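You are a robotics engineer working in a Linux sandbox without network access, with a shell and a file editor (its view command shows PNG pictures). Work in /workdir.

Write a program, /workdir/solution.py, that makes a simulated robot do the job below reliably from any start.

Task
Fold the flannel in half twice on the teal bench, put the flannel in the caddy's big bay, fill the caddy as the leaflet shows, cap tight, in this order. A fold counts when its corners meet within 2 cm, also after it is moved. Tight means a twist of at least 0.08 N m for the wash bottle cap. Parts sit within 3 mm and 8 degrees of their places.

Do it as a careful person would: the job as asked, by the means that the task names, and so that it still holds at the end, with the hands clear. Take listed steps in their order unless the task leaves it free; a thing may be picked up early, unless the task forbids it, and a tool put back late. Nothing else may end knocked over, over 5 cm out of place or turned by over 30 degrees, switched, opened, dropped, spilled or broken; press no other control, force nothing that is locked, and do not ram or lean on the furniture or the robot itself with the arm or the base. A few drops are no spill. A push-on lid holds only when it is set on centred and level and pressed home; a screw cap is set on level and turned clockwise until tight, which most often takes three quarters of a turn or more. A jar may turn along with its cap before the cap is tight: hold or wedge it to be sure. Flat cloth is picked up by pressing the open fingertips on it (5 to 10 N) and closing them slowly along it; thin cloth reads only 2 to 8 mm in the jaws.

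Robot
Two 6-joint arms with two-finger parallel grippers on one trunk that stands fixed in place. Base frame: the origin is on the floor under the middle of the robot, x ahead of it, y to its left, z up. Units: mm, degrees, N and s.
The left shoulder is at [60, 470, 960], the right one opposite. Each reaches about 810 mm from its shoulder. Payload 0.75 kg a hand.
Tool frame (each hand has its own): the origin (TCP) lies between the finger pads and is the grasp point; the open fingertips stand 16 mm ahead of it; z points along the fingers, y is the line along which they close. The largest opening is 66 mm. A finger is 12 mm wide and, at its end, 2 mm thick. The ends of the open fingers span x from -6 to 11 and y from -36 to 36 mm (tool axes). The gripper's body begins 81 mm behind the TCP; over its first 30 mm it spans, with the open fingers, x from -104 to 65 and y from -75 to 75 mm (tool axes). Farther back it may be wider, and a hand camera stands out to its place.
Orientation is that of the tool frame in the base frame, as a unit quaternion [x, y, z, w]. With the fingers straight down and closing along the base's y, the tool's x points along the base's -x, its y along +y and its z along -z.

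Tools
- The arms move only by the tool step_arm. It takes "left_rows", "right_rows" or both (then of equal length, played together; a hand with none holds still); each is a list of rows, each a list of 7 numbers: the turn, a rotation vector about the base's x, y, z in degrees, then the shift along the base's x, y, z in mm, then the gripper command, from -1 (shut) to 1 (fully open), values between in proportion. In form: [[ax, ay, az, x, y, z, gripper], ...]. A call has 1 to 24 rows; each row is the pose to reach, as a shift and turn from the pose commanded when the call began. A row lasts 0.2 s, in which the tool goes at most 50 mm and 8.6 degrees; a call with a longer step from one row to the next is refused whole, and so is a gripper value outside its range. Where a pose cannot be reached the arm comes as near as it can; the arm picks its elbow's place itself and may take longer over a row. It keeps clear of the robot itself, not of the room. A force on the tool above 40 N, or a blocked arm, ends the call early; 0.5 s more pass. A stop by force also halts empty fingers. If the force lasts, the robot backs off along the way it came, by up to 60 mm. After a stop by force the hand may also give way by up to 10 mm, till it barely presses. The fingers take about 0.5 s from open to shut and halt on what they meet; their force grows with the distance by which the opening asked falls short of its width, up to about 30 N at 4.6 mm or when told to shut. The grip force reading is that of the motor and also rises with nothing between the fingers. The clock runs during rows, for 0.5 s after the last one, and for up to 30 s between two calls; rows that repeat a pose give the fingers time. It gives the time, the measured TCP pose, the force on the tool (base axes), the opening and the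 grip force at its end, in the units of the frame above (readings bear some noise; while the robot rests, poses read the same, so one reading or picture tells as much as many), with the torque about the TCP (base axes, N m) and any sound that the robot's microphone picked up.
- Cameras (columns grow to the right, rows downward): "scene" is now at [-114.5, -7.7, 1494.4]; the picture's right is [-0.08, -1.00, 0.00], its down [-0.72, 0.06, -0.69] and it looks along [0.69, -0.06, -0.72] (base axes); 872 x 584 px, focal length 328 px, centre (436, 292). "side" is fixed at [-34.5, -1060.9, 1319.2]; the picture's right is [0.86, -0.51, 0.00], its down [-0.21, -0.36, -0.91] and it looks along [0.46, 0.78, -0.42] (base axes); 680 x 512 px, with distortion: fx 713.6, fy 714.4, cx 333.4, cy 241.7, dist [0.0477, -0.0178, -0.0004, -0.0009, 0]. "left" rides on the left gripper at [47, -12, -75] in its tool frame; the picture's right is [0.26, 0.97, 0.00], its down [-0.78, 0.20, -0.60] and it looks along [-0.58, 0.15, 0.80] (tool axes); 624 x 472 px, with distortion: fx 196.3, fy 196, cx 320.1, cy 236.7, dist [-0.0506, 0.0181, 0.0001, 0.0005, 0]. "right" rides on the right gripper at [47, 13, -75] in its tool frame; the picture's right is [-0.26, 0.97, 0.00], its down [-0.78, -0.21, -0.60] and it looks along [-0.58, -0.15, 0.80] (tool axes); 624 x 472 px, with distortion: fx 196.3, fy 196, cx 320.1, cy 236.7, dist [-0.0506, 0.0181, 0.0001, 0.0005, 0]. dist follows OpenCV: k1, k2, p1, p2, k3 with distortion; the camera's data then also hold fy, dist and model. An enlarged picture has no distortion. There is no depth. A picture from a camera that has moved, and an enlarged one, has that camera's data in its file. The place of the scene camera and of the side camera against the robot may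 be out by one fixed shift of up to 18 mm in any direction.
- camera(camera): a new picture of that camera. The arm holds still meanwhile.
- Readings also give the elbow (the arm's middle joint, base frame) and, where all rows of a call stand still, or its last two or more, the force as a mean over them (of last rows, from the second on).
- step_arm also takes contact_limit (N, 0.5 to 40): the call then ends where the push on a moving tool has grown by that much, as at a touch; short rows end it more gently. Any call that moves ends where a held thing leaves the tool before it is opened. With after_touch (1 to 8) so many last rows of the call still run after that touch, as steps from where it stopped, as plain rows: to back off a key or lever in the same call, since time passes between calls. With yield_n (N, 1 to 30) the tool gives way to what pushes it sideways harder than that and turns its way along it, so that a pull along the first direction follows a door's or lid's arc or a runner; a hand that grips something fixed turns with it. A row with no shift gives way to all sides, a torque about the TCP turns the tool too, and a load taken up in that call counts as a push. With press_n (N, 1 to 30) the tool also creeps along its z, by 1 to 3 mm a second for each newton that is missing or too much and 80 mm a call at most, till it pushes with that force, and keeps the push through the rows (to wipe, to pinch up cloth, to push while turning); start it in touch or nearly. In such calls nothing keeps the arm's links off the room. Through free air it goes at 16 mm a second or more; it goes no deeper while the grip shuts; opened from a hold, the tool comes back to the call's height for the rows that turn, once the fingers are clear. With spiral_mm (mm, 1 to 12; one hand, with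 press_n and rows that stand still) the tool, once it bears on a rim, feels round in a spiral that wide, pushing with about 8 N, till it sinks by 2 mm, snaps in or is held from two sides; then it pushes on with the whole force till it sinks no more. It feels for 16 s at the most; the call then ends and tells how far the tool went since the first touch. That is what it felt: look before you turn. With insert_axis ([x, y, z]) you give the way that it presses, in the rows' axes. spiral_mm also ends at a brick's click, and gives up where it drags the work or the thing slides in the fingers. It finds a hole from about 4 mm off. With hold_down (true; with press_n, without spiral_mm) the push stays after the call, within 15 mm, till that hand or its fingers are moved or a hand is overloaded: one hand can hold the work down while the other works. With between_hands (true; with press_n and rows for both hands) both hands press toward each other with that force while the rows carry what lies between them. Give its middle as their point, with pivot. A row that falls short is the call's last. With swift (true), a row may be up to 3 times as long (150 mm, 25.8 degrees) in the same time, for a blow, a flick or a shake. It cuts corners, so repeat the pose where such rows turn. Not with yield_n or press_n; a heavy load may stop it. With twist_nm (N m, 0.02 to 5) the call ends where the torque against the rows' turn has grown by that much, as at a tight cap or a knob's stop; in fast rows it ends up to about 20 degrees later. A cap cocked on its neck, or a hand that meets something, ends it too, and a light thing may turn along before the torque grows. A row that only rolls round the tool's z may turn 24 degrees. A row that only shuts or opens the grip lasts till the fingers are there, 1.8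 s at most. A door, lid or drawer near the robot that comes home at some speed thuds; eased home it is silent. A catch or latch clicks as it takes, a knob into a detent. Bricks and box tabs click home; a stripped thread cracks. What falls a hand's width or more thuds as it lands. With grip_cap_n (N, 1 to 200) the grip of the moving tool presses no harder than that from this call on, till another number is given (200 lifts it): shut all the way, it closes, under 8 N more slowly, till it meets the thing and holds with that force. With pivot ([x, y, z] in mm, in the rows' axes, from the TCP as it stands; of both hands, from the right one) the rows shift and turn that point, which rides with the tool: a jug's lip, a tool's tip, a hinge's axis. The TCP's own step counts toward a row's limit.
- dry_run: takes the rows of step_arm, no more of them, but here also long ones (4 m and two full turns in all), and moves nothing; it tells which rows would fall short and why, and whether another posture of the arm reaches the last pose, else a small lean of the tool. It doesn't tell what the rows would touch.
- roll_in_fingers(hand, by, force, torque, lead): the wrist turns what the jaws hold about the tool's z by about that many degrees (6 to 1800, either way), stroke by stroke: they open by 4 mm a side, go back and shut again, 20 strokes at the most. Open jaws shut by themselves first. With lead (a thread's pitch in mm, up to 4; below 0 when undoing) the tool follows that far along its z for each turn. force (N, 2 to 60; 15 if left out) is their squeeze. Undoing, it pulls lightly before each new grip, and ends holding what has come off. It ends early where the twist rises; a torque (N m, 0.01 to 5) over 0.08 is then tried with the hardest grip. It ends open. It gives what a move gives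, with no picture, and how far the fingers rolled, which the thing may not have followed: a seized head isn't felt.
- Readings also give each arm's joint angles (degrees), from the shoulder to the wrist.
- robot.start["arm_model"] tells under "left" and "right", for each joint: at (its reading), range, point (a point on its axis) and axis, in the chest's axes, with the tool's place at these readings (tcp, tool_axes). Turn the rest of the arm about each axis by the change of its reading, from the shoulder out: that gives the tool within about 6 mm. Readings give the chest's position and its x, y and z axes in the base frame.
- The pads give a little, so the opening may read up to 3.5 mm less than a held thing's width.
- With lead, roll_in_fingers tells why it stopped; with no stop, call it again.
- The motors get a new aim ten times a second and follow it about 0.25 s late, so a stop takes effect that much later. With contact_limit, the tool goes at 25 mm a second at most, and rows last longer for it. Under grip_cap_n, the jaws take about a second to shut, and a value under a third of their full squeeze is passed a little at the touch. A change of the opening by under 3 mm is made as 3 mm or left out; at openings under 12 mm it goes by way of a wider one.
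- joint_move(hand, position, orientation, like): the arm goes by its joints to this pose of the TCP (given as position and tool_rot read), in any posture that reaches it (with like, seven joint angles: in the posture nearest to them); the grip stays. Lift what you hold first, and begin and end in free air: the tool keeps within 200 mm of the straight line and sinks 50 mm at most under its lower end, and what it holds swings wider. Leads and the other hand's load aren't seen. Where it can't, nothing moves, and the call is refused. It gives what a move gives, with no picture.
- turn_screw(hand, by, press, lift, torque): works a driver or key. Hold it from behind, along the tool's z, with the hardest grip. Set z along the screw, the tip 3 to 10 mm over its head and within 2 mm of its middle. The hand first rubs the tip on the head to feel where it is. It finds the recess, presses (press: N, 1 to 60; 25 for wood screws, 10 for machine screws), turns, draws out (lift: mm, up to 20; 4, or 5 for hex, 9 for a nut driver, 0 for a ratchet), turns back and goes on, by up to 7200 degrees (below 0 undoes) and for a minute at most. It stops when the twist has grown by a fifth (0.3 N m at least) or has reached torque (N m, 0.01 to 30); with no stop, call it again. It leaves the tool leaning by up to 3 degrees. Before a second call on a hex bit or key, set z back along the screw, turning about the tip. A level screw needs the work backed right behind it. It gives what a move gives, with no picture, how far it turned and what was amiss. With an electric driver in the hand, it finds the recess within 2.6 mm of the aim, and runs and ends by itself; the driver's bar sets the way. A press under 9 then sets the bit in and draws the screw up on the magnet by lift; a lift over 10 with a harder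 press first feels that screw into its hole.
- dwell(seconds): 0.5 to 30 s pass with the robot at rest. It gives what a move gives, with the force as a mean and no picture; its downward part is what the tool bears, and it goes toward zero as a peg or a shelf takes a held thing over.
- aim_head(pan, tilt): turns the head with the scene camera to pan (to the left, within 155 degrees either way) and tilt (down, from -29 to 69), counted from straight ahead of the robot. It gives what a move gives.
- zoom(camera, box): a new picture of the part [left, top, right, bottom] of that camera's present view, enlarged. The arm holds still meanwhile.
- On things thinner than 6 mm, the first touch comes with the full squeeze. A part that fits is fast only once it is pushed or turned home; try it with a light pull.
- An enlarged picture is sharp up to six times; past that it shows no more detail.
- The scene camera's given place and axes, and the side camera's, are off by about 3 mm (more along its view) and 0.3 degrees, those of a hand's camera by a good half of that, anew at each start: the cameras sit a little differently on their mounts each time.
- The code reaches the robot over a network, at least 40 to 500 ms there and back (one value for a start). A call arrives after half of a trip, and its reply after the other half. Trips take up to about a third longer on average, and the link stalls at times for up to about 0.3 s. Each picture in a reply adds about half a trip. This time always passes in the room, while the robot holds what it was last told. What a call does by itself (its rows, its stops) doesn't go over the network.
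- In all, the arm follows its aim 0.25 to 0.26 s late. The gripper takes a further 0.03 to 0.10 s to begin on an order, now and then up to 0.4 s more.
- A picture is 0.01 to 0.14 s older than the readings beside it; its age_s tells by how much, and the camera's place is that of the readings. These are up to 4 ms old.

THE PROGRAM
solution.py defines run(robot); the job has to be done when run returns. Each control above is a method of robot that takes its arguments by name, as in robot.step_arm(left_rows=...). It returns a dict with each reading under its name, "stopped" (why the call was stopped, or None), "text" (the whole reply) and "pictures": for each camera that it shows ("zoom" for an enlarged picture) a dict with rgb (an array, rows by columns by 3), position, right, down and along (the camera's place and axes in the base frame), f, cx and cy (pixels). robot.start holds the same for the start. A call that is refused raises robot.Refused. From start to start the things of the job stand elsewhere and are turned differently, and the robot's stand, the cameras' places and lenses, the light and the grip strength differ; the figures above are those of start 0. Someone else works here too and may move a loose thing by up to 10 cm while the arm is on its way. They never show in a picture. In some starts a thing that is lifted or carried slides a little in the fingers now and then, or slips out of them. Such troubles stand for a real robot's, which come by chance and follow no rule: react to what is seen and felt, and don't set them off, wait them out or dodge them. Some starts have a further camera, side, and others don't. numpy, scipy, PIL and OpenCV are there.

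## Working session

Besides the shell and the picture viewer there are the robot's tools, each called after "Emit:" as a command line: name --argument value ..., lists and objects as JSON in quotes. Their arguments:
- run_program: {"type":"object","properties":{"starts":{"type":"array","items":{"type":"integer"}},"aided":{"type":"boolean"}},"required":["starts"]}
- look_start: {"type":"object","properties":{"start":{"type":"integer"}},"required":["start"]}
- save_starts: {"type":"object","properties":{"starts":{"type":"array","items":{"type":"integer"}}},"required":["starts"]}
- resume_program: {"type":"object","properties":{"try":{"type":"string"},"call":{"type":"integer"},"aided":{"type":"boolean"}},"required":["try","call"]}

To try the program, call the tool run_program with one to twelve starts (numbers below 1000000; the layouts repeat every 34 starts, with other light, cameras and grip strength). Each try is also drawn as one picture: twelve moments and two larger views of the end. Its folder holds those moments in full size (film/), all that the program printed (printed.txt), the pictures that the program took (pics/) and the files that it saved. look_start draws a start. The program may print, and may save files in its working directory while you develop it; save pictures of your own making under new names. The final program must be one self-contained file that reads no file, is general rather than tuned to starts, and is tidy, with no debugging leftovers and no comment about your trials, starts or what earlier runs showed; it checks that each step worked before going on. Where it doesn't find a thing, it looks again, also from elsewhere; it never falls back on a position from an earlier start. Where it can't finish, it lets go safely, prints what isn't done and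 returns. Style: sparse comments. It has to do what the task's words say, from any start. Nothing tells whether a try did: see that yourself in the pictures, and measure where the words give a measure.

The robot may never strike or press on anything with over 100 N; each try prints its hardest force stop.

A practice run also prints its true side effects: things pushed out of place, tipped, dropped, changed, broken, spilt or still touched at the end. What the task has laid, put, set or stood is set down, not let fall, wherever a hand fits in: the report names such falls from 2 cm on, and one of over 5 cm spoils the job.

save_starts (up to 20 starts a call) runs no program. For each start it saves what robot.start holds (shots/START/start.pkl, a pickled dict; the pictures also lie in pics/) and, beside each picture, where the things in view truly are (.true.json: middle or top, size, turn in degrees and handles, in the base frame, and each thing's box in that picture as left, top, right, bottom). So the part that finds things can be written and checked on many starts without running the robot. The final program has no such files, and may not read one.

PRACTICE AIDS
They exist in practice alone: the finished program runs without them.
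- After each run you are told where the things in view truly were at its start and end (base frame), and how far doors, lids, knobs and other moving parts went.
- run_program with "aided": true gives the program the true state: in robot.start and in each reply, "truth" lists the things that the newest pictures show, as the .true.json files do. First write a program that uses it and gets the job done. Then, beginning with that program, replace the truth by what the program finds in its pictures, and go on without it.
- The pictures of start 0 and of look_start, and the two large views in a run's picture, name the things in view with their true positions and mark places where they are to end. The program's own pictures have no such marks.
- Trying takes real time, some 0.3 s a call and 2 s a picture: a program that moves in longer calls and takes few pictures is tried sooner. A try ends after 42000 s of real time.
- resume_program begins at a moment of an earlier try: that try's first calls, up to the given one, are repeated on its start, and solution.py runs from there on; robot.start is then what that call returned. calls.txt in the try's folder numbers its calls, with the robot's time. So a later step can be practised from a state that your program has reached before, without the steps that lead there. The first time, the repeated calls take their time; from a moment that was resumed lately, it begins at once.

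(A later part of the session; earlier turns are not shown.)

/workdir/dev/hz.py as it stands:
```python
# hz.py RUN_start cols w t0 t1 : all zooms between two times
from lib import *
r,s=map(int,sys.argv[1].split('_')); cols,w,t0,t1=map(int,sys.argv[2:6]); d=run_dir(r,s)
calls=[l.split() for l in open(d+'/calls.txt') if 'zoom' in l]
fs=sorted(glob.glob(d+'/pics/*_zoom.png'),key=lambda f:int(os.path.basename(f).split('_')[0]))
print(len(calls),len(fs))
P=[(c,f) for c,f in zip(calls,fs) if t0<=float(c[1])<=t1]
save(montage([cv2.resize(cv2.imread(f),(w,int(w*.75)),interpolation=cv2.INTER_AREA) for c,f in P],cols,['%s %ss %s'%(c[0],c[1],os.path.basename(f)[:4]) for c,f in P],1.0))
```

View /workdir/tmp/a.png

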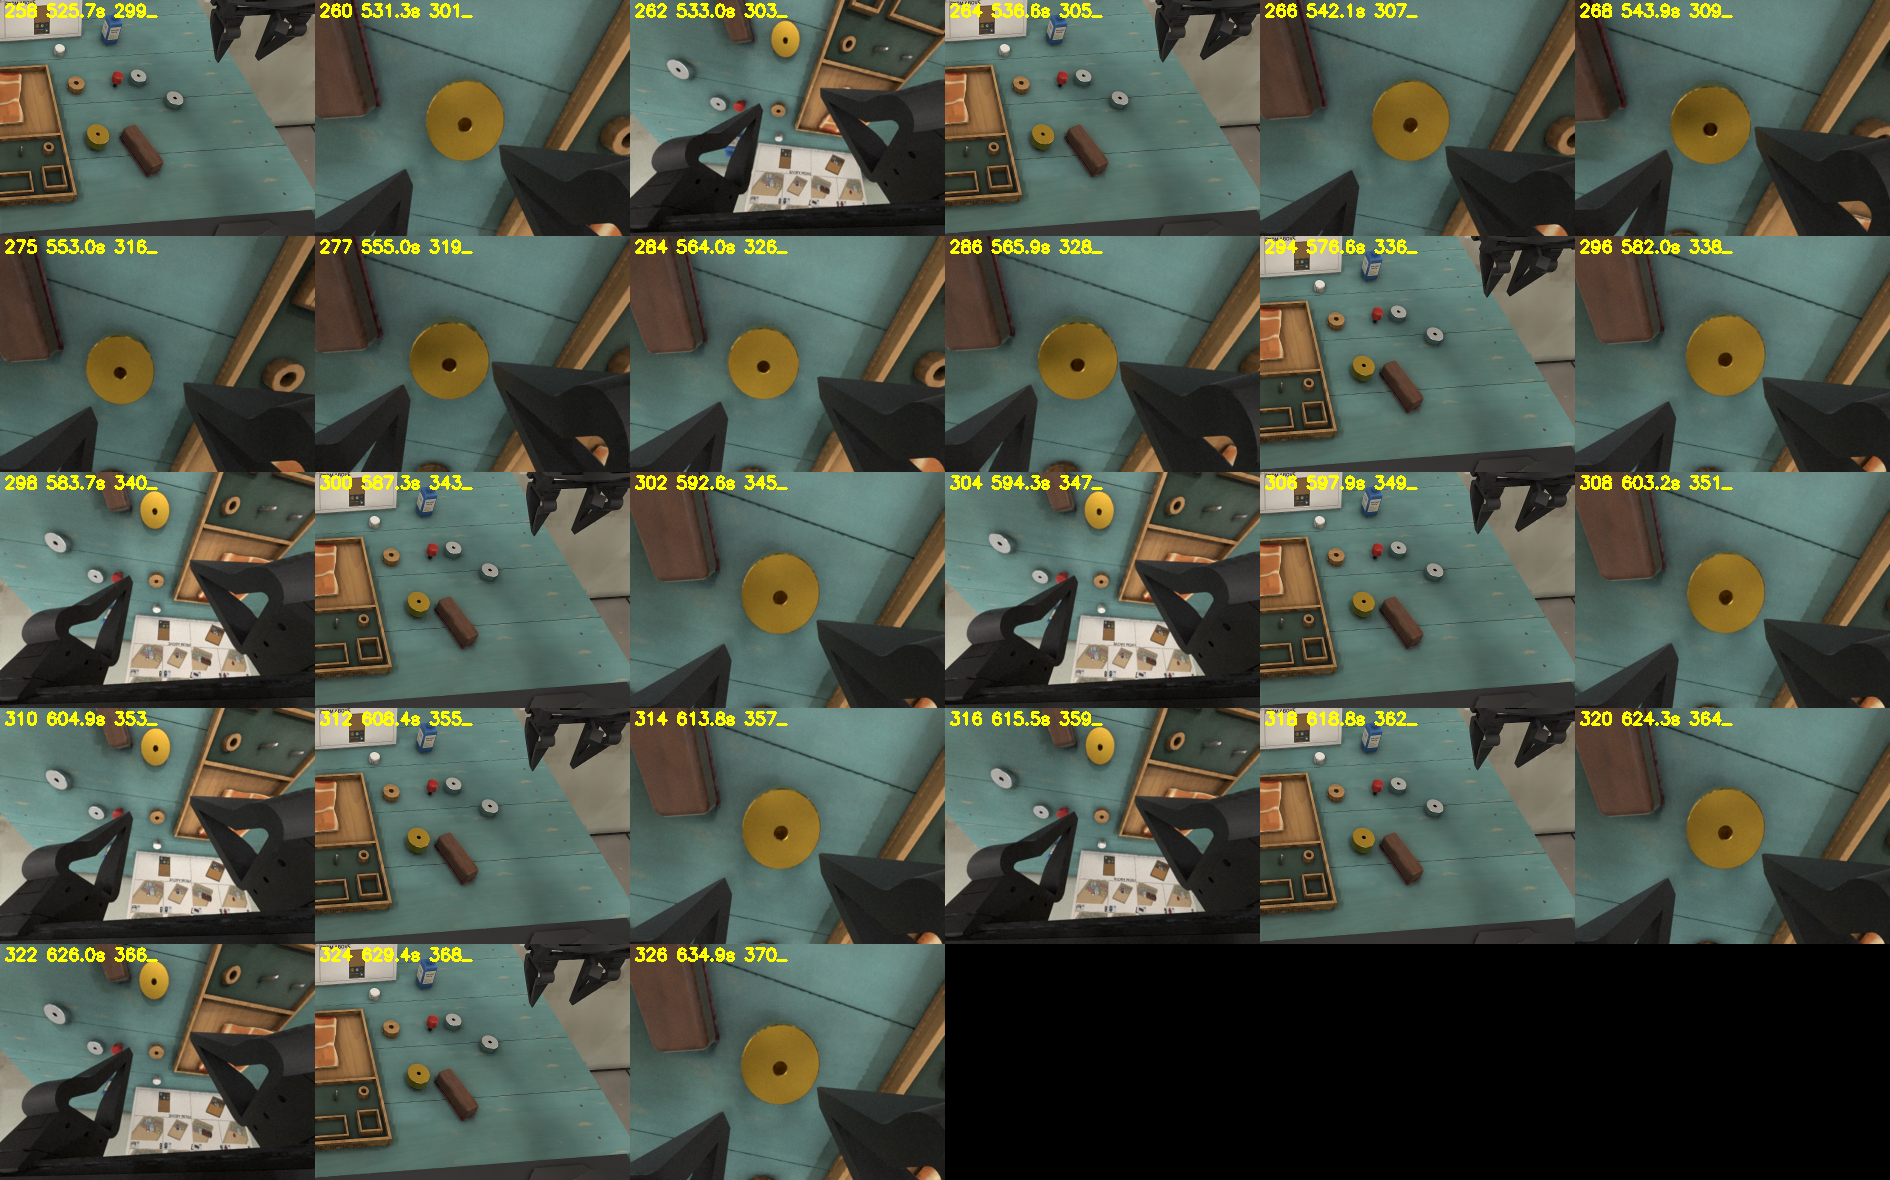

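```bash
cd /workdir/dev && sed -n 211,229p ../runs/286_start1106/calls.txt | awk '{printf "%s:%s%s ", $1, $2, substr($4,1,1)}'; python3 hz.py 286_1106 6 315 438 478; sed -n 1,16p ../src/d_shapes.py; sed -n 32,215p ../src/d_shapes.py
```

```text
211:439.7z 212:445.0s 213:445.0z 214:446.7s 215:446.7z 216:450.3s 217:450.4z 218:455.8s 219:455.8z 220:457.5s 221:457.5z 222:461.0s 223:461.1z 224:466.4s 225:466.5z 226:468.1s 227:468.2z 228:471.9s 229:471.9z 72 72
# ---------------------------------------------------------------- the parts: shapes (z from the foot) and colours

END_FOR_END = np.diag([1.0, -1.0, -1.0])


def lathe(*profile):
    return np.concatenate([ring(radius, z, 48) for radius, z in profile])


def block(a, b, low, high, rounding):
    ball = np.concatenate([ring(np.cos(t), np.sin(t), 16) for t in np.linspace(-np.pi / 2, np.pi / 2, 7)])
    middle, half = vec(0, 0, (low + high) / 2), vec(a, b, (high - low) / 2) - rounding
    signs = box_corners((-1, -1, -1), (1, 1, 1))
    return np.concatenate([middle + half * s + rounding * ball[(ball * s >= -1e-9).all(1)] for s in signs])


    @property
    def bulk(self):
        return lattice(self.box[0], self.box[-1], 12)

    def either_way(self, T):
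        """T, and T turned end for end if the part can rest so and its ends differ."""
        other = T @ pose(2 * self.middle, END_FOR_END)
        other[2, 3] += apply(T, self.points)[:, 2].min() - apply(other, self.points)[:, 2].min()
        return [T, other] if lies(T) and self.height > 20 or len(self.rests) > 2 else [T]


def stands(T):
    return T[2, 2] > 0.7


def lies(T):
    return abs(T[2, 2]) <= 0.7


def as_level_as(T, guess):
    return nudged(guess, gap(T, guess) * vec(1, 1, 1, 0, 0, 1))


def standing_doubt(kind, T, shift, rise, turn):
    """The root of the covariance of a part's pose that rests on something level."""
    turn = turn if kind.turn or lies(T) else 0.01
    return lever(-T[:3, :3] @ kind.middle) @ np.diag(vec(shift, shift, rise, 0.3 * DEG, 0.3 * DEG, turn * DEG))


KINDS = {
    "bottle": Kind([lathe((5.5, 80), (8, 77), (8, 65)), block(18, 18, 0, 65, 3.8)],
                   slice(1, 2), ((70, 145), (0.2, 2), (-2, 1)), 90, 40, 2),
    "velvet brush": Kind([block(50, 17, 7, 36, 4.8), block(48.5, 15.5, 0, 7.5, 1)],
                         slice(0, 2), ((-36, 14), (0.28, 1.05), (-2, 0.15)), 180),
    "weight": Kind([lathe((13, 36), (14, 35)), lathe((14, 35), (14, 22)), lathe((23.3, 22), (24, 21.3)),
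                    lathe((24, 21.3), (24, 0.7), (23.3, 0))], slice(0, 4), ((-105, -48), (0.4, 4), (-2, 1)), rests=2),
    "stylus brush": Kind([lathe((6.8, 40), (12.3, 35.7), (12.3, 19.8)), lathe((4.65, 19.8), (4.65, 3), (2.8, 0))],
                         slice(0, 1), ((-13, 16), (0.68, 4), (-2, 1)), rests=3),
    "stand": Kind([lathe((5.7, 17)), lathe((20, 17)), lathe((20, 17), (20, 0))],
                  slice(1, 3), ((-50, -24), (0.32, 1.1), (-1.5, 1)), label=14),
    "adapter": Kind([lathe((4.05, 17.7)), lathe((18.5, 18), (19, 17.5)), lathe((19, 17.5), (19, 0))],
                    slice(1, 2), ((-40, 40), (0.14, 0.4), (-0.35, 2)), rests=2),
    "cap": Kind([lathe((12.1, 18), (13.6, 15.3), (13.6, 0))],
                slice(0, 1), ((-40, 40), (0.13, 0.4), (-0.4, 2)), rests=3),
}


def tones(view):
    """Each pixel against the teal bench: the direction and the size of its change in log(R/G) and log(B/G),
    and its change in log(G)."""
    if not hasattr(view, "tones"):
        level = np.log(cv2.GaussianBlur(view.rgb.astype(np.float32), (0, 0), 0.7) + 12)
        t = np.dstack([level[..., 0] - level[..., 1], level[..., 2] - level[..., 1], level[..., 1]])
        some, teal = t[::4, ::4].reshape(-1, 3), vec(-0.22, -0.07, 4.9)
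        bench = some[(np.abs(some - teal) < (0.15, 0.12, 0.5)).all(1)]
        t -= (np.median(bench, 0) if len(bench) > len(some) / 12 else teal).astype(np.float32)
        view.tones = np.degrees(np.arctan2(t[..., 1], t[..., 0])), np.hypot(t[..., 0], t[..., 1]), t[..., 2]
    return view.tones


def coloured(view, colour):
    like = (~view.hidden).astype(np.float32)
    for value, (low, high), edge in zip(tones(view), colour, (6, 0.06, 0.2)):
        like *= np.clip(np.minimum(value - low, high - value) / edge + 0.5, 0, 1)
    return like


def closed(mask, radius):
    pad = int(radius) + 2
    grown = cv2.distanceTransform(np.pad(~mask, pad, constant_values=True).astype(np.uint8), cv2.DIST_L2, 5) <= radius
    return cv2.distanceTransform(grown.astype(np.uint8), cv2.DIST_L2, 5)[pad:-pad, pad:-pad] > radius


def likeness(view, kind, near):
    like = coloured(view, kind.colour)
    if kind.label:
        like = np.maximum(like, closed(cv2.blur(like, (3, 3)) > 0.5, kind.label / 2 * view.scale(near)) & ~view.hidden)
    return like


def outline_of(pieces, view, T, step=4.0):
    """Points on the outlines of convex pieces, each of which hides those after it, with outward normals."""
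    found, covered = [], np.zeros(view.hidden.shape, np.uint8)
    for piece in pieces:
        pixels = np.clip(view.project(apply(T, piece)), -3000, 3000)
        hull = cv2.convexHull(pixels.astype(np.float32), returnPoints=False).ravel()
        loop = np.r_[hull, hull[0]]
        sides = np.diff(pixels[loop], axis=0)
        run = np.r_[0, np.cumsum(np.linalg.norm(sides, axis=1) + 1e-9)]
        count = int(np.clip(run[-1] / step, 16, 400))
        at = np.arange(0.5, count) * run[-1] / count
        local = np.stack([np.interp(at, run, piece[loop, k]) for k in range(3)], 1)
        side = unit(sides[np.searchsorted(run, at) - 1])
        spots = view.project(apply(T, local))
        keep = view.sees(spots) & (view.pick(covered, spots) == 0)
        found.append((local[keep], spots[keep], np.c_[side[:, 1], -side[:, 0]][keep]))
        polygon = pixels[hull].round().astype(np.int32)
        cv2.fillConvexPoly(covered, polygon, 1)
        cv2.polylines(covered, [polygon], True, 1, 3)
    return [np.concatenate(column) for column in zip(*found)]


def seek(view, kind, like, T, root):
    """Draws poses about T (root: the root of their covariance) until the outline parts the kind's colour from
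    the rest. Returns how well it does so, from 0 to 1, and the pose."""
    rng, scale, score = np.random.default_rng(0), view.scale(T[:3, 3]), 0.0
    for shrink, band in ((1, 4.5), (0.5, 3.2), (0.25, 2.2), (0.1, 1.8)):
        local, _, normals = outline_of([kind.skin], view, T, 3 * scale)
        if len(local) < 8:
            return 0.0, T
        draws = rng.normal(size=(500, root.shape[1])) @ root.T * shrink
        draws[0] = 0
        arm = local @ T[:3, :3].T
        swing = np.cross(draws[:, None, 3:], arm)
        pixels = view.project(T[:3, 3] + arm + draws[:, None, :3] + swing + np.cross(draws[:, None, 3:], swing) / 2)
        steps = [normals * max(band * scale, 1.2) * share for share in (0.4, 1)]
        scores = sum((view.pick(like, pixels - d) - view.pick(like, pixels + d)) * view.sees(pixels + d, 0)
                     for d in steps).mean(1) / 2
        score, T = float(scores.max()), nudged(T, draws[scores.argmax()])
    inner = view.project(apply(T, np.concatenate([local + (local.mean(0) - local) * s for s in (0.2, 0.4, 0.6)])))
    seen = view.sees(inner, 0)
    return score * min(1, 1.25 * view.pick(like, inner[seen]).sum() / max(seen.sum(), 1)), T


def fit_part(view, kind, T, cov, guess=None):
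    scale = view.scale(T[:3, 3])
    image = 16 * np.sqrt(cv2.GaussianBlur(view.rgb.astype(np.float32), (0, 0), max(0.6, scale / 5)))

    def edges(view, T):
        nearest_first = kind.pieces if apply(inv(T), view.eye)[2] > kind.middle[2] else kind.pieces[::-1]
        return outline_of(nearest_first, view, T, max(2.0, scale))

    stages = [(edges, image, max(2.0, np.round(2 * reach * scale) / 2), 1.5) for reach in (1.8, 1.2, 0.8, 0.6)]
    return Fit(view, T, cov, stages, guess, near=max(0.8, 0.3 * scale))


def locate(view, kind, guess, root):
    """The best fit of a part about guess (root: the root of its covariance), and how much of its colour is there."""
    like = likeness(view, kind, guess[:3, 3])
    cov = root @ root.T
    fits = [fit_part(view, kind, guess, cov)]
    for width in (0.5, 1.0):
        if max(fit.share for fit in fits) < 0.8:
            fits.append(fit_part(view, kind, seek(view, kind, like, guess, root * width)[1], cov, guess))
    best = max(fits, key=lambda fit: fit.share + 0.04 * (fit is fits[0]))
    return best, seek(view, kind, like, best.T, np.diag(vec(0.3, 0.3, 0.3, 0, 0, 0)))[0]


def cap_reversed(view, T):
    """Whether the end of the cap that faces the camera shows the bore where T has the top, or the top where it has the bore."""
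    toward_eye = unit(apply(inv(T), view.eye) - 9 * UP)[2]
    rim, inner = (view.pick(tones(view)[2], view.project(apply(T, ring(radius, 18 * (toward_eye > 0))))) for radius in (10.5, 5.5))
    note('  bore', toward_eye, np.abs(inner - np.median(rim)).mean())  #dev
    return abs(toward_eye) > 0.25 and (np.abs(inner - np.median(rim)).mean() > 0.22) == (toward_eye > 0)


def aslant(view, kind, T):
    """Whether a long part that is to lie level at T is seen with an end or a side up."""
    fit = locate(view, kind, T, lever(-T[:3, :3] @ kind.middle) @ np.sqrt(spread(2, 3)))[0]
    note('  aslant', fit.share, (apply(fit.T, kind.box) - apply(T, kind.box))[:, 2].max())  #dev
    return (apply(fit.T, kind.box) - apply(T, kind.box))[:, 2].max() > 5.5


def spot_parts(view, kind, low, high, rest):
    """Fits of the parts of this kind that seem to rest in this way within these bounds, with their scores."""
    like = likeness(view, kind, np.r_[np.add(low, high)[:2] / 2, BENCH])
    plan, lying = Plan(low, high, 3.0), lies(rest)
    flat, valid = plan.warp(view, BENCH + apply(rest, kind.middle)[2], cv2.GaussianBlur(like, (0, 0), 1.0))
    size = np.sqrt(apply(rest, kind.skin)[:, :2].max(0).prod()) / 3
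    blob = cv2.GaussianBlur(flat * valid, (0, 0), 0.7 * size) - 0.7 * cv2.GaussianBlur(flat * valid, (0, 0), 2 * size)
    peaks = np.argwhere((blob > 0.08) & (blob >= ndimage.maximum_filter(blob, 9)))
    found = []
    for cell in sorted(peaks, key=lambda cell: -blob[tuple(cell)])[:8 if stands(rest) else 3]:
        starts = [flat_pose(*plan.world(cell), yaw) @ rest for yaw in range(0, 360 if lying else kind.turn or 1, 30)]
        hits = [seek(view, kind, like, T, standing_doubt(kind, T, 7, 0, 12)) for T in starts]
        for score, T in sorted(hits, key=lambda hit: -hit[0])[:3 if lying else 1]:
            if score < 0.42 or not view.sees(view.project(apply(T, kind.middle)), 0):
                continue
            for T in kind.either_way(T) if lying else [T]:
                root = standing_doubt(kind, T, 3, 1, 8)
                fit = fit_part(view, kind, T, root @ root.T)
                fit.T = as_level_as(fit.T, T)
                found.append((score, fit))
    return [(score, fit) for score, fit in found if fit.share > 0.38 and fit.count > 18]
```

View /workdir/tmp/a.png

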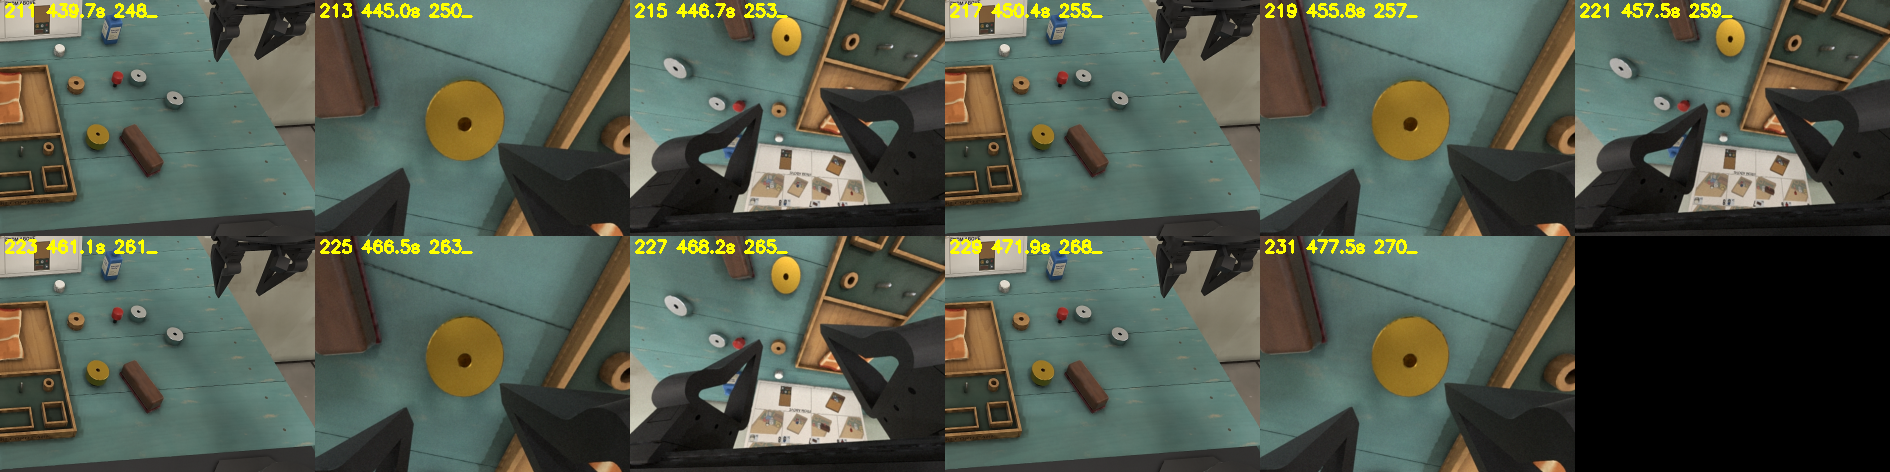

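```bash
cd /workdir; ls src; wc -l src/*.py solution.py; cat runs/286_start1111/printed.txt | tail -60
```

```text
a_geom.py
b_arm.py
c_fit.py
d_shapes.py
e_room.py
f_flannel.py
m_bench.py
p_parts.py
q_fold.py
y_job.py
z_main.py
   242 src/a_geom.py
   333 src/b_arm.py
   224 src/c_fit.py
   215 src/d_shapes.py
    82 src/e_room.py
    87 src/f_flannel.py
   111 src/m_bench.py
   441 src/p_parts.py
   476 src/q_fold.py
    31 src/y_job.py
     3 src/z_main.py
  2209 solution.py
  4454 total
```

```bash
cd /workdir; cat src/p_parts.py
```

```text
# ---------------------------------------------------------------- the parts

PAD = vec(3.5, 0, 11)
# The ways to hold each kind: height of the pads, width, whether it is round there, squeeze, and a cost.
HOLDS = {
    "weight": [(29, 28, True, 30, 0)],
    "adapter": [(9.5, 38, True, 20, 0)],
    "stylus brush": [(27.5, 24.6, True, 15, 0)],
    "velvet brush": [(22, 34, False, 20, 0)],
    "bottle": [(48, 36, False, 15, 0), (72, 16, True, 20, 35)],
    "cap": [(9.5, 27, True, 12, 0)],
}
# The leaflet's steps: part, its place and turn in the caddy, and the height of what it has to pass over.
SEATS = [("weight", SHORT_PEG, 0, 30.5), ("adapter", TALL_PEG, 0, 42.5), ("adapter", TALL_PEG + 18 * UP, 0, 42.5),
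         ("stylus brush", SOCKET, 0, 28), ("velvet brush", LONG_FRAME, 90, RIM), ("bottle", SQUARE_FRAME, 0, 28)]
CAP_ON, CAP_TRAVEL = 73.0, 6.0


class Part:
    def __init__(self, name):
        self.name, self.T, self.seat, self.upset = name, None, None, False

    @property
    def kind(self):
        return KINDS[self.name]


def grips(kind, T, hold):
    """The tool poses that give this hold of a part at T, each with a cost.
    A part that has fallen over is best taken aslant, so that the hand can right it."""
    height, _, is_round = hold[:3]
    if lies(T):
        foot = heading(-T[:3, 2])
        poses = [(abs(lean - 50) / 3, side, hand_pose(apply(T, UP * (height + 1.5)) + UP * abs(side) / 8, foot + turn, lean, foot))
                 for turn in (0, 180) for lean in (50, 43, 20, 0, -20, -40) for side in (0, -12, 12, -24, 24)]
    elif not stands(T):
        poses = [(53 - lean, 0, hand_pose(apply(T, UP * (height - 2.5)), facing, lean))
                 for facing in range(0, 360, 15) for lean in (53, 45)]
    else:
        poses = [(abs(lean) / 2, side, T @ hand_pose((0, 0, height + abs(lean) / 20), facing, lean))
                 for facing in range(0, 360, 15 if is_round else kind.turn)
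                 for lean in (0, 8, 16, 23, 30, 36, 42, 48, -8, -16)
                 for side in ((0,) if is_round else (0, -10, 10, -20, 20, -30, 30))]
    return [(cost + 2 * abs(side) + 40 * bool(side), P @ pose(R=rot((side * DEG, 0, 0))) @ pose(-PAD)) for cost, side, P in poses]


def crowding(free):
    return np.inf if free < 2.5 else max(0, 12 - free) ** 2 / 3


class Parts(Bench):
    """Finds the loose parts and moves them with the right hand."""

    def __init__(self, robot):
        super().__init__(robot)
        self.parts = [Part(name) for name in KINDS for _ in range(2 if name == "adapter" else 1)]
        self.load = None

    def known(self, but=None):
        for part in self.parts:
            if part.seat is not None:
                part.T = self.caddy @ part.seat
        return [part for part in self.parts if part.T is not None and part is not but]

    @property
    def trunk(self):
        return Solid(flat_pose(self.right.error[6] - 115, 0), 300, 700, -100, 95)

    def solids(self, but=None):
        room = [self.trunk, Solid(self.leaflet @ pose((87, 0, 0)), 90, 214, 0, 310)]
        return room + caddy_solids(self.caddy) + [s for part in self.known(but) for s in part_solids(part.kind, part.T)]

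    # Finding

    def take_stock(self, view, low, high):
        """Brings the places of the loose parts up to date from a view of the bench within these bounds."""
        view = copy.copy(view)
        view.hide(apply(self.caddy, box_corners((-165, -103, 0), (165, 103, RIM))), 1)
        view.hide(apply(self.leaflet, PAGE * (1, 0.98, 1)), 0)
        for part in self.known():
            if part.seat is not None:
                view.hide(apply(part.T, part.kind.points), 2)
        for name, kind in KINDS.items():
            loose = [part for part in self.parts if part.name == name and part.seat is None]
            rests = kind.rests if any(part.upset for part in loose) else kind.rests[:len(loose) > 0]
            hits = [hit for rest in rests for hit in spot_parts(view, kind, low, high, rest)]
            for score, fit in sorted(hits, key=lambda hit: -hit[0] - 1.5 * hit[1].share):
                moves = [25 if part.T is None else norm((part.T - fit.T)[:2, 3]) for part in loose]
                if loose and min(moves) < 115 and view.sees(view.project(apply(fit.T, kind.middle)), 0):
                    note('  stock', name, score, fit.share, fit.count, fit.T[:3, 3], fit.T[:3, 2])  #dev
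                    part = loose.pop(np.argmin(moves))
                    part.T = shifted(fit.T, UP * (BENCH - apply(fit.T, kind.points)[:, 2].min()))
                    view.hide(apply(fit.T, kind.points), 2)

    def outlooks(self, near=None):
        """Views of the bench, with their bounds: from the hand about a place, from the head, then from all over."""
        arm = self.right
        low, high = self.area + vec(-220, -520, 0), self.area + vec(330, -40, 0)
        spots = [low + (high - low) * vec(a, b, 0) for a, b in ((0.6, 0.75), (0.25, 0.75), (0.25, 0.3), (0.7, 0.3))]
        for spot in ([] if near is None else [near]) + [None] + spots + [self.caddy[:3, 3]]:
            if spot is None:
                self.park(arm)
                yield self.scene(box_corners(low, high + 40 * UP)), low, high
                continue
            way, far = arm.bearing(spot), norm((spot - arm.shoulder)[:2])
            p = arm.shoulder + toward(way) * np.clip(far + 55, 260, 570)
            self.travel(hand_pose(vec(*p[:2], BENCH + 160), way, np.clip((far - 480) / 6, 0, 40)), width=OPEN)
            yield arm.look(np.r_[ring(150, 0), ring(110, 70)] + vec(*spot[:2], BENCH)), spot - 150, spot + 150

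    def search(self, wanted, near=None):
        """Looks about until these parts are found. Returns whether they are."""
        for k, (view, low, high) in enumerate(self.outlooks(near)):
            keep_view(view, what='search', low=low, high=high)  #dev
            for part in wanted:
                part.upset |= part.T is None and (k > 1 or near is not None)
            self.take_stock(view, low, high)
            if all(part.T is not None for part in wanted):
                return True
        return False

    def closely(self, part, doubt, view=None):
        """The pose of a part that is about where it is thought to be, as the hand sees it; else None."""
        view = view or self.right.look(widened(apply(part.T, part.kind.box), 18 + doubt))
        for other in self.known(part):
            if norm(apply(other.T, other.kind.middle) - view.eye) < norm(apply(part.T, part.kind.middle) - view.eye):
                view.hide(apply(other.T, other.kind.points))
        guesses = part.kind.either_way(part.T) if part.upset and doubt > 2 else [part.T]
        hits = [(*locate(view, part.kind, T, standing_doubt(part.kind, T, doubt, 2, 1.5 * doubt)), T) for T in guesses]
        evidence = [fit.count * (fit.share - 0.55) for fit, *_ in hits]
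        reverse = cap_reversed(view, hits[0][0].T) if part.name == "cap" else evidence[-1] > evidence[0] + 4
        fit, score, guess = hits[-1 if reverse else 0]
        note('  closely', part.name, score, fit.share, fit.count, gap(fit.T, part.T) / vec(1, 1, 1, DEG, DEG, DEG))  #dev
        keep_view(view, what='closely', name=part.name, T=fit.T, guess=part.T)  #dev
        enough = np.interp(score, (0.05, 0.1, 0.35, 0.4, 0.7, 0.9), (1.1, 0.8, 0.6, 0.5, 0.5, 0.38))
        return as_level_as(fit.T, guess) if fit.share > enough else None

    def in_hand(self, part, view, held):
        """The pose of the held part in the tool frame, or None if it is not seen there."""
        guess = view.tool @ held
        axes = lever(guess[:3, 3] - apply(view.tool, PAD)) @ np.kron(np.eye(2), view.tool[:3, :3])
        for doubt in ((1, 0.4, 1.5, 0.8, 1.2, 0.8), (4, 0.6, 4, 2, 8, 3)):
            fit, score = locate(view, part.kind, guess, axes @ np.diag(doubt * vec(1, 1, 1, DEG, DEG, DEG)))
            note('  in hand', part.name, score, fit.share, fit.count, gap(inv(view.tool) @ fit.T, held) / vec(1, 1, 1, DEG, DEG, DEG))  #dev
            keep_view(view, what='held', name=part.name, T=fit.T, guess=guess)  #dev
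            if fit.share > 0.58 and fit.count > 30:
                return inv(view.tool) @ fit.T
        return None

    def caddy_in(self, view):
        """The caddy's pose as this view from the hand shows it."""
        for part in self.known():
            view.hide(apply(part.T, part.kind.points), 4)
        view.hide(apply(self.caddy, box_corners((-22, -93, 10), (155, 93, 24))))
        sigma = vec(2, 2, 2, 0.3 * DEG, 0.3 * DEG, 0.5 * DEG)
        fit = fit_caddy(view, self.caddy, np.diag(sigma ** 2))
        note('  caddy', fit.share, fit.count, gap(fit.T, self.caddy) / vec(1, 1, 1, DEG, DEG, DEG))  #dev
        if fit.share < 0.55 or fit.count < 60:
            return None
        self.caddy = flat_pose(*fit.T[:2, 3], heading(fit.T[:3, 0]))
        return fit.T

    # Planning

    def awkwardness(self, T):
        """A cost of this pose for the right arm; infinite if it is out of its range."""
        arm = self.right
        roll = abs(wrap(facing_of(T) - arm.bearing(T[:3, 3])))
        stretch, (bend, down) = arm.stretch(T), arm.bend(T)
        cramped = apply(T, BODY)[:, 2].min() < BENCH + 7 or self.trunk.distance(apply(T, (0, 0, -WRIST))) < 95
        if stretch > -3 or roll > 125 or bend > 115 or down < 0 or cramped:
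            return np.inf
        return roll / 15 + max(0, stretch + 25) / 4 + max(0, 22 - bend)

    def grasps(self, part):
        """Ways to take a part, cheapest first: cost, tool pose in the part's frame, hold."""
        ways = []
        for hold in HOLDS[part.name]:
            ways += [(hold[4] + cost + self.awkwardness(T), inv(part.T) @ T, hold) for cost, T in grips(part.kind, part.T, hold)]
        ways = [way for way in ways if way[0] < np.inf]
        solids = self.solids(part)
        for hold in HOLDS[part.name]:
            chosen = [k for k, way in enumerate(ways) if way[2] is hold]
            if chosen:
                poses = [part.T @ ways[k][1] @ pose((0, 0, -back)) for k in chosen for back in (0, 25)]
                room = clearance(poses, hand_points(min(hold[1] + 18, OPEN)), solids).reshape(-1, 2).min(1)
                for k, free in zip(chosen, room):
                    ways[k] = (ways[k][0] + crowding(free), *ways[k][1:])
        return sorted((way for way in ways if way[0] < np.inf), key=lambda way: way[0])

    def placings(self, part, held, width, target):
        """The cheapest way to have the held part at this pose, or at one that looks the same: cost and pose."""
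        turns = [target @ flat_pose(0, 0, yaw, 0) for yaw in range(0, 360, part.kind.turn or 15)]
        poses = [T @ inv(held) for T in turns]
        costs = [self.awkwardness(T) + self.awkwardness(shifted(T, 40 * UP)) if T[2, 2] < -0.55 else np.inf for T in poses]
        room = clearance(poses, hand_points(width + 10), self.solids(part))
        return min(((cost / 2 + crowding(free), T) for cost, free, T in zip(costs, room, turns)), key=lambda way: way[0])

    def travel(self, T, load=None, arm=None, **options):
        """Takes a hand up, over everything and down to T. load: points of what it holds, in its frame."""
        arm = arm or self.right
        arm.sync()
        points = hand_points(arm.width) if load is None else np.r_[hand_points(arm.width), load]
        solids = self.solids() + [Solid(flat_pose(0, 0), 2000, 2000, -100, 20 if load is not None else 85)]
        solids += [s for part in self.known() if part.seat is None for s in part_solids(part.kind, shifted(part.T, 10 * UP))]
        for height in range(0, 260, 10):
            ends = [arm.raised(end, height) for end in (arm.aim, T)]
            way = arm.arc(*ends, 25)
            if clearance(way, points, solids).min() >= 14:
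                break
        arm.go(ends[0], *arm.arc(*ends)[1:], T, **options)

    # Handling

    def still_fits(self, part, G, doubt):
        """Brings the part's pose up to date from close by. Returns whether the planned grasp of it is still good."""
        planned, part.T = part.T, self.closely(part, doubt)
        if part.T is None or norm(gap(part.T, planned) * vec(1, 1, 0, 0, 0, 40)) > 15:
            return False
        return self.right.stretch(part.T @ G) < 0

    def pick(self, part, target, near=None):
        """Takes a part so that it can be brought to the target. The load is then: part, pose in the hand, hold."""
        arm = self.right
        for _ in range(6):
            if part.T is None and not self.search([part], near):
                raise Trouble(f"the {part.name} was not found")
            ways = self.grasps(part)
            if not ways:
                near, part.T = part.T[:3, 3], None
                continue
            cost, G, hold = min(((cost + min(self.placings(part, inv(G), hold[1], target)[0], 100), G, hold)
                                 for cost, G, hold in ways[:25]), key=lambda way: way[0])
            note('pick', part.name, cost, 'tilt', 180 - tilt_of(G), 'facing', facing_of(part.T @ G), hold)  #dev
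            opening, near = min(hold[1] + 18, OPEN), apply(part.T, part.kind.middle)
            above = max(part.kind.height - hold[0], 15 * lies(part.T)) + 14
            self.travel(part.T @ G @ pose((0, 0, -above - 30)), width=opening)
            if not self.still_fits(part, G, 6):
                continue
            arm.go(part.T @ G @ pose((0, 0, -above)), speed=80, trim=True)
            if not self.still_fits(part, G, 2):
                continue
            arm.go(part.T @ G, speed=50, trim=True)
            arm.settle(part.T @ G, PAD, within=1.2, depth=1.5, turn=2.0, tries=4)
            held = inv(arm.T) @ part.T
            arm.set_width(hold[1] + 5)
            arm.set_width(0, grip_cap_n=hold[3])
            note('  gripped', arm.width, float(arm.value('grasp_force')), gap(held, inv(G))[:3])  #dev
            if abs(arm.width - hold[1] + 1) < 4:
                self.load, part.T = (part, shifted(held, vec(0, -apply(held, UP * hold[0])[1], 0)), hold), None
                return
            self.let_go(part, hold)
        raise Trouble(f"the {part.name} could not be picked up")

    def let_go(self, part, hold):
        arm, self.load = self.right, None
        arm.set_width(min(hold[1] + 9, OPEN), 2)
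        arm.go(arm.aim @ pose((0, 0, -(part.kind.height - hold[0] + 25))), speed=60)

    def held_now(self, part, held, around):
        """Looks at the held part and at these points. Returns the view, and the part's pose in the hand."""
        arm = self.right
        view = arm.look(np.r_[apply(arm.T @ held, widened(part.kind.box, 8)), around])
        seen = self.in_hand(part, view, held)
        if seen is None and arm.width < 10:
            raise Stopped("the fingers hold nothing")
        held = held if seen is None else seen
        view.hide(apply(view.tool @ held, part.kind.points), 5)
        return view, held

    def insert(self, part, held, hold, seat, top):
        """Brings the held part over its seat, lowers it and lets go once it has gone in; else sets it down."""
        arm = self.right
        cost, target = self.placings(part, held, hold[1], self.caddy @ seat)
        if cost == np.inf or not hold[2] and abs(held[1, 2]) > 0.1:
            return self.set_down(part, held, hold)
        seat = inv(self.caddy) @ target
        over = top - seat[2, 3]
        self.travel(shifted(target, UP * (over + 12)) @ inv(held), apply(held, part.kind.bulk), speed=130)
        for aside in (0, 0, -2.5, 2.5, 0):
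            view, held = self.held_now(part, held, apply(target, ring(80, 0)))
            caddy = self.caddy_in(view)
            if caddy is None:
                caddy = self.regain_caddy(part, held)
                self.travel(shifted(caddy @ seat, UP * (over + 12)) @ inv(held), apply(held, part.kind.bulk))
            target = shifted(caddy @ seat, aside * toward(arm.facing))
            foot, ready = held[:3, 3], shifted(target, UP * (over + 3)) @ inv(held)
            arm.go(ready, speed=40, trim=True)
            arm.settle(ready, foot, within=1.0, depth=1.5, turn=1.2)
            if norm((apply(arm.T, foot) - target[:3, 3])[:2]) > 4:
                continue
            arm.go(shifted(target, UP * max(over - 8, -1)) @ inv(held), speed=25, trim=True)
            note('  entered', apply(arm.T, foot) - target[:3, 3], over, arm.value('wrist_force'))  #dev
            if apply(arm.T, foot)[2] - target[2, 3] < over - 4:
                arm.go(shifted(target, -2 * UP) @ inv(held), speed=35)
                note('  down', apply(arm.T, foot) - target[:3, 3], arm.value('wrist_force'))  #dev
                if np.abs(apply(arm.T, foot) - target[:3, 3]).max() < 4:
                    part.seat = seat
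                    return self.let_go(part, hold)
            arm.go(shifted(target, UP * (over + 7)) @ inv(held), speed=40)
        self.set_down(part, held, hold)

    def regain_caddy(self, part, held):
        """With a part in the hand: finds the caddy again in a wide view, or else with the scene camera."""
        view = self.right.look()
        view.hide(apply(view.tool @ held, part.kind.points), 5)
        caddy = self.caddy_in(view)
        if caddy is None:
            self.find_caddy()
        return self.caddy if caddy is None else caddy

    def set_down(self, part, held, hold):
        """Puts the held part on a free place of the bench where it is easy to take up again;
        on its side, unless it stood upright."""
        arm, kind, solids = self.right, part.kind, self.solids(part)
        spots = self.area + lattice((-120, -350, 0), (160, -170, 0), 20)
        room = np.min([solid.distance(spots + 10 * UP) for solid in solids], 0)
        spot = spots[np.argmax(np.minimum(room, 90) - abs(np.linalg.norm((spots - arm.shoulder)[:, :2], axis=1) - 400) / 8)]
        rest = np.eye(4)
        if not stands(arm.T @ held):
            rest = kind.on_side @ pose(R=rot(UP * -heading(held[2, :3]) * DEG))
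        turns = [flat_pose(*spot[:2], arm.bearing(spot) + yaw) @ rest for yaw in range(-180, 180, 15)]
        room = clearance([T @ inv(held) for T in turns], hand_points(hold[1] + 10), solids)
        again = [grips(kind, T, hold)[0][1] if lies(T) else T @ inv(held) for T in turns]
        more = clearance(again, hand_points(hold[1] + 18), solids)
        target = turns[np.argmin([self.awkwardness(T @ inv(held)) + min(crowding(free), 500) + min(self.awkwardness(P) + crowding(then), 100)
                                  for T, free, P, then in zip(turns, room, again, more)])]
        note('set down', part.name, spot)  #dev
        self.travel(shifted(target, 20 * UP) @ inv(held), apply(held, kind.bulk), speed=130)
        held = self.held_now(part, held, ring(50, 0) + spot)[1]
        arm.go(shifted(target, 6 * UP) @ inv(held), speed=40, trim=True)
        arm.go(shifted(target, -2 * UP) @ inv(held), speed=25, trim=True)
        part.T = target
        self.let_go(part, hold)

    def unload(self):
        if self.load:
            self.rise(self.right, self.right.aim[2, 3] - BENCH + 35)
            self.set_down(*self.load)

    def seated(self, part):
        """How far over its seat the part is seen to stand; None if it is not seen there."""
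        self.known()
        view = self.right.look(np.r_[apply(part.T, part.kind.box), apply(self.caddy @ part.seat, ring(80, 0))])
        caddy = self.caddy_in(copy.copy(view))
        part.T = (self.caddy if caddy is None else caddy) @ part.seat
        planned, seen = part.T, self.closely(part, 2, view)
        if seen is None or norm((seen - planned)[:2, 3]) > 3 or part.name == "velvet brush" and aslant(view, part.kind, planned):
            return None
        return seen[2, 3] - planned[2, 3]

    def put(self, name, seat, top):
        """Puts a part of this kind in a seat of the caddy, and sees that it is there."""
        arm, near = self.right, None
        part = min((part for part in self.parts if part.name == name and part.seat is None), key=lambda part: part.T is None)
        for _ in range(8):
            try:
                self.unload()
                self.pick(part, self.caddy @ seat, near)
                arm.go(arm.raised(arm.aim, arm.aim[2, 3] - BENCH + 15), speed=50)
                self.insert(*self.load, seat, top)
            except Stopped:
                if not self.load or arm.width < 10:
                    near, part.T = apply(arm.T, PAD), None
                    part.seat = seat if norm((near - apply(self.caddy, seat[:3, 3]))[:2]) < 30 else None
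                    self.let_go(part, HOLDS[name][0])
            if part.seat is not None:
                rise = self.seated(part)
                note('SEATED', name, rise)  #dev
                if rise is not None and -6 < rise < 3.5:
                    return
                part.seat = None
        raise Trouble(f"the {name} could not be put in its place")

    # The cap

    def about(self, cap, roll):
        middle = apply(cap.T, 8 * UP)
        return hand_pose(middle, self.right.bearing(middle) + roll) @ pose((-1.5, 0, -PAD[2]))

    def twist(self, cap, by, step):
        """Grips the cap from above and turns it clockwise. Returns whether it resisted."""
        arm, resisted = self.right, False
        turns = np.arange(by / 2, -by / 2 - 0.1, -step)
        arm.go(*(self.about(cap, turn) for turn in np.linspace(arm.roll, turns[0], 4)[1:]), width=42, speed=120)
        arm.settle(self.about(cap, turns[0]), PAD, within=1.0, depth=1.5, turn=1.2)
        arm.set_width(32)
        arm.set_width(0, grip_cap_n=17)
        try:
            if abs(arm.width - 25.5) < 3:
                arm.follow([self.about(cap, turn) for turn in turns[1:]], twist_nm=0.12)
        except Stopped as stop:
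            resisted = "torque" in str(stop)
        note('  twist', by, resisted, turns[0] - arm.roll, arm.width, arm.value('wrist_torque'), arm.value('wrist_force'))  #dev
        arm.set_width(42)
        arm.sync()
        return resisted

    def unhooked(self, cap):
        """How high the cap stands. One that is caught on a fingertip comes free as the loose jaws roll round it."""
        arm, low = self.right, cap.T
        for roll in (40, 60, 80, None):
            rise = self.seated(cap)
            if rise is not None or roll is None:
                return rise
            cap.T = low
            arm.set_width(31)
            arm.go(self.about(cap, arm.roll + roll * np.sign(0.5 - arm.roll)), speed=60)
            arm.set_width(42, 2)

    def screw_down(self, cap):
        """Turns the cap until it is down on the bottle and twice in a row resists the twist."""
        arm = self.right
        self.known()
        above = apply(cap.T, 45 * UP)
        if norm(above - arm.aim[:3, 3]) > 60:
            self.travel(hand_pose(above, arm.bearing(above)), width=42)
        arm.go(hand_pose(above, arm.facing), width=42, speed=80)
        rise, stops = self.seated(cap), 0
        for _ in range(14):
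            if rise is None or stops == 2:
                break
            cap.T = shifted(cap.T, rise * UP)
            stops = stops + 1 if self.twist(cap, *((45, 2.5) if stops else (230, 4.8))) else 0
            rise = self.unhooked(cap)
            note('CAP', rise, stops, [(t['yaw'], t['foot_top_z'][0], t['centre']) for n in ('wash bottle cap', 'record wash bottle') for t in true_thing(self.robot, n)])  #dev
        arm.go(shifted(arm.aim, 40 * UP), speed=60)
        return stops == 2 and rise is not None and rise < -CAP_TRAVEL / 2

    def fill(self):
        self.search(self.parts)
        for name, at, yaw, top in SEATS[sum(part.seat is not None for part in self.parts):]:
            self.put(name, pose(at) @ flat_pose(0, 0, yaw, 0), top)
            checkpoint(self, 'part%d' % sum(p.seat is not None for p in self.parts))  #dev

    def cap_bottle(self):
        bottle, cap = (next(part for part in self.parts if part.name == name) for name in ("bottle", "cap"))
        if cap.seat is None:
            self.put("cap", bottle.seat @ pose((0, 0, CAP_ON)), FLOOR + bottle.kind.height)
        checkpoint(self, 'capon')  #dev
        if not self.screw_down(cap):
            raise Trouble("the cap is not screwed tight")
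```

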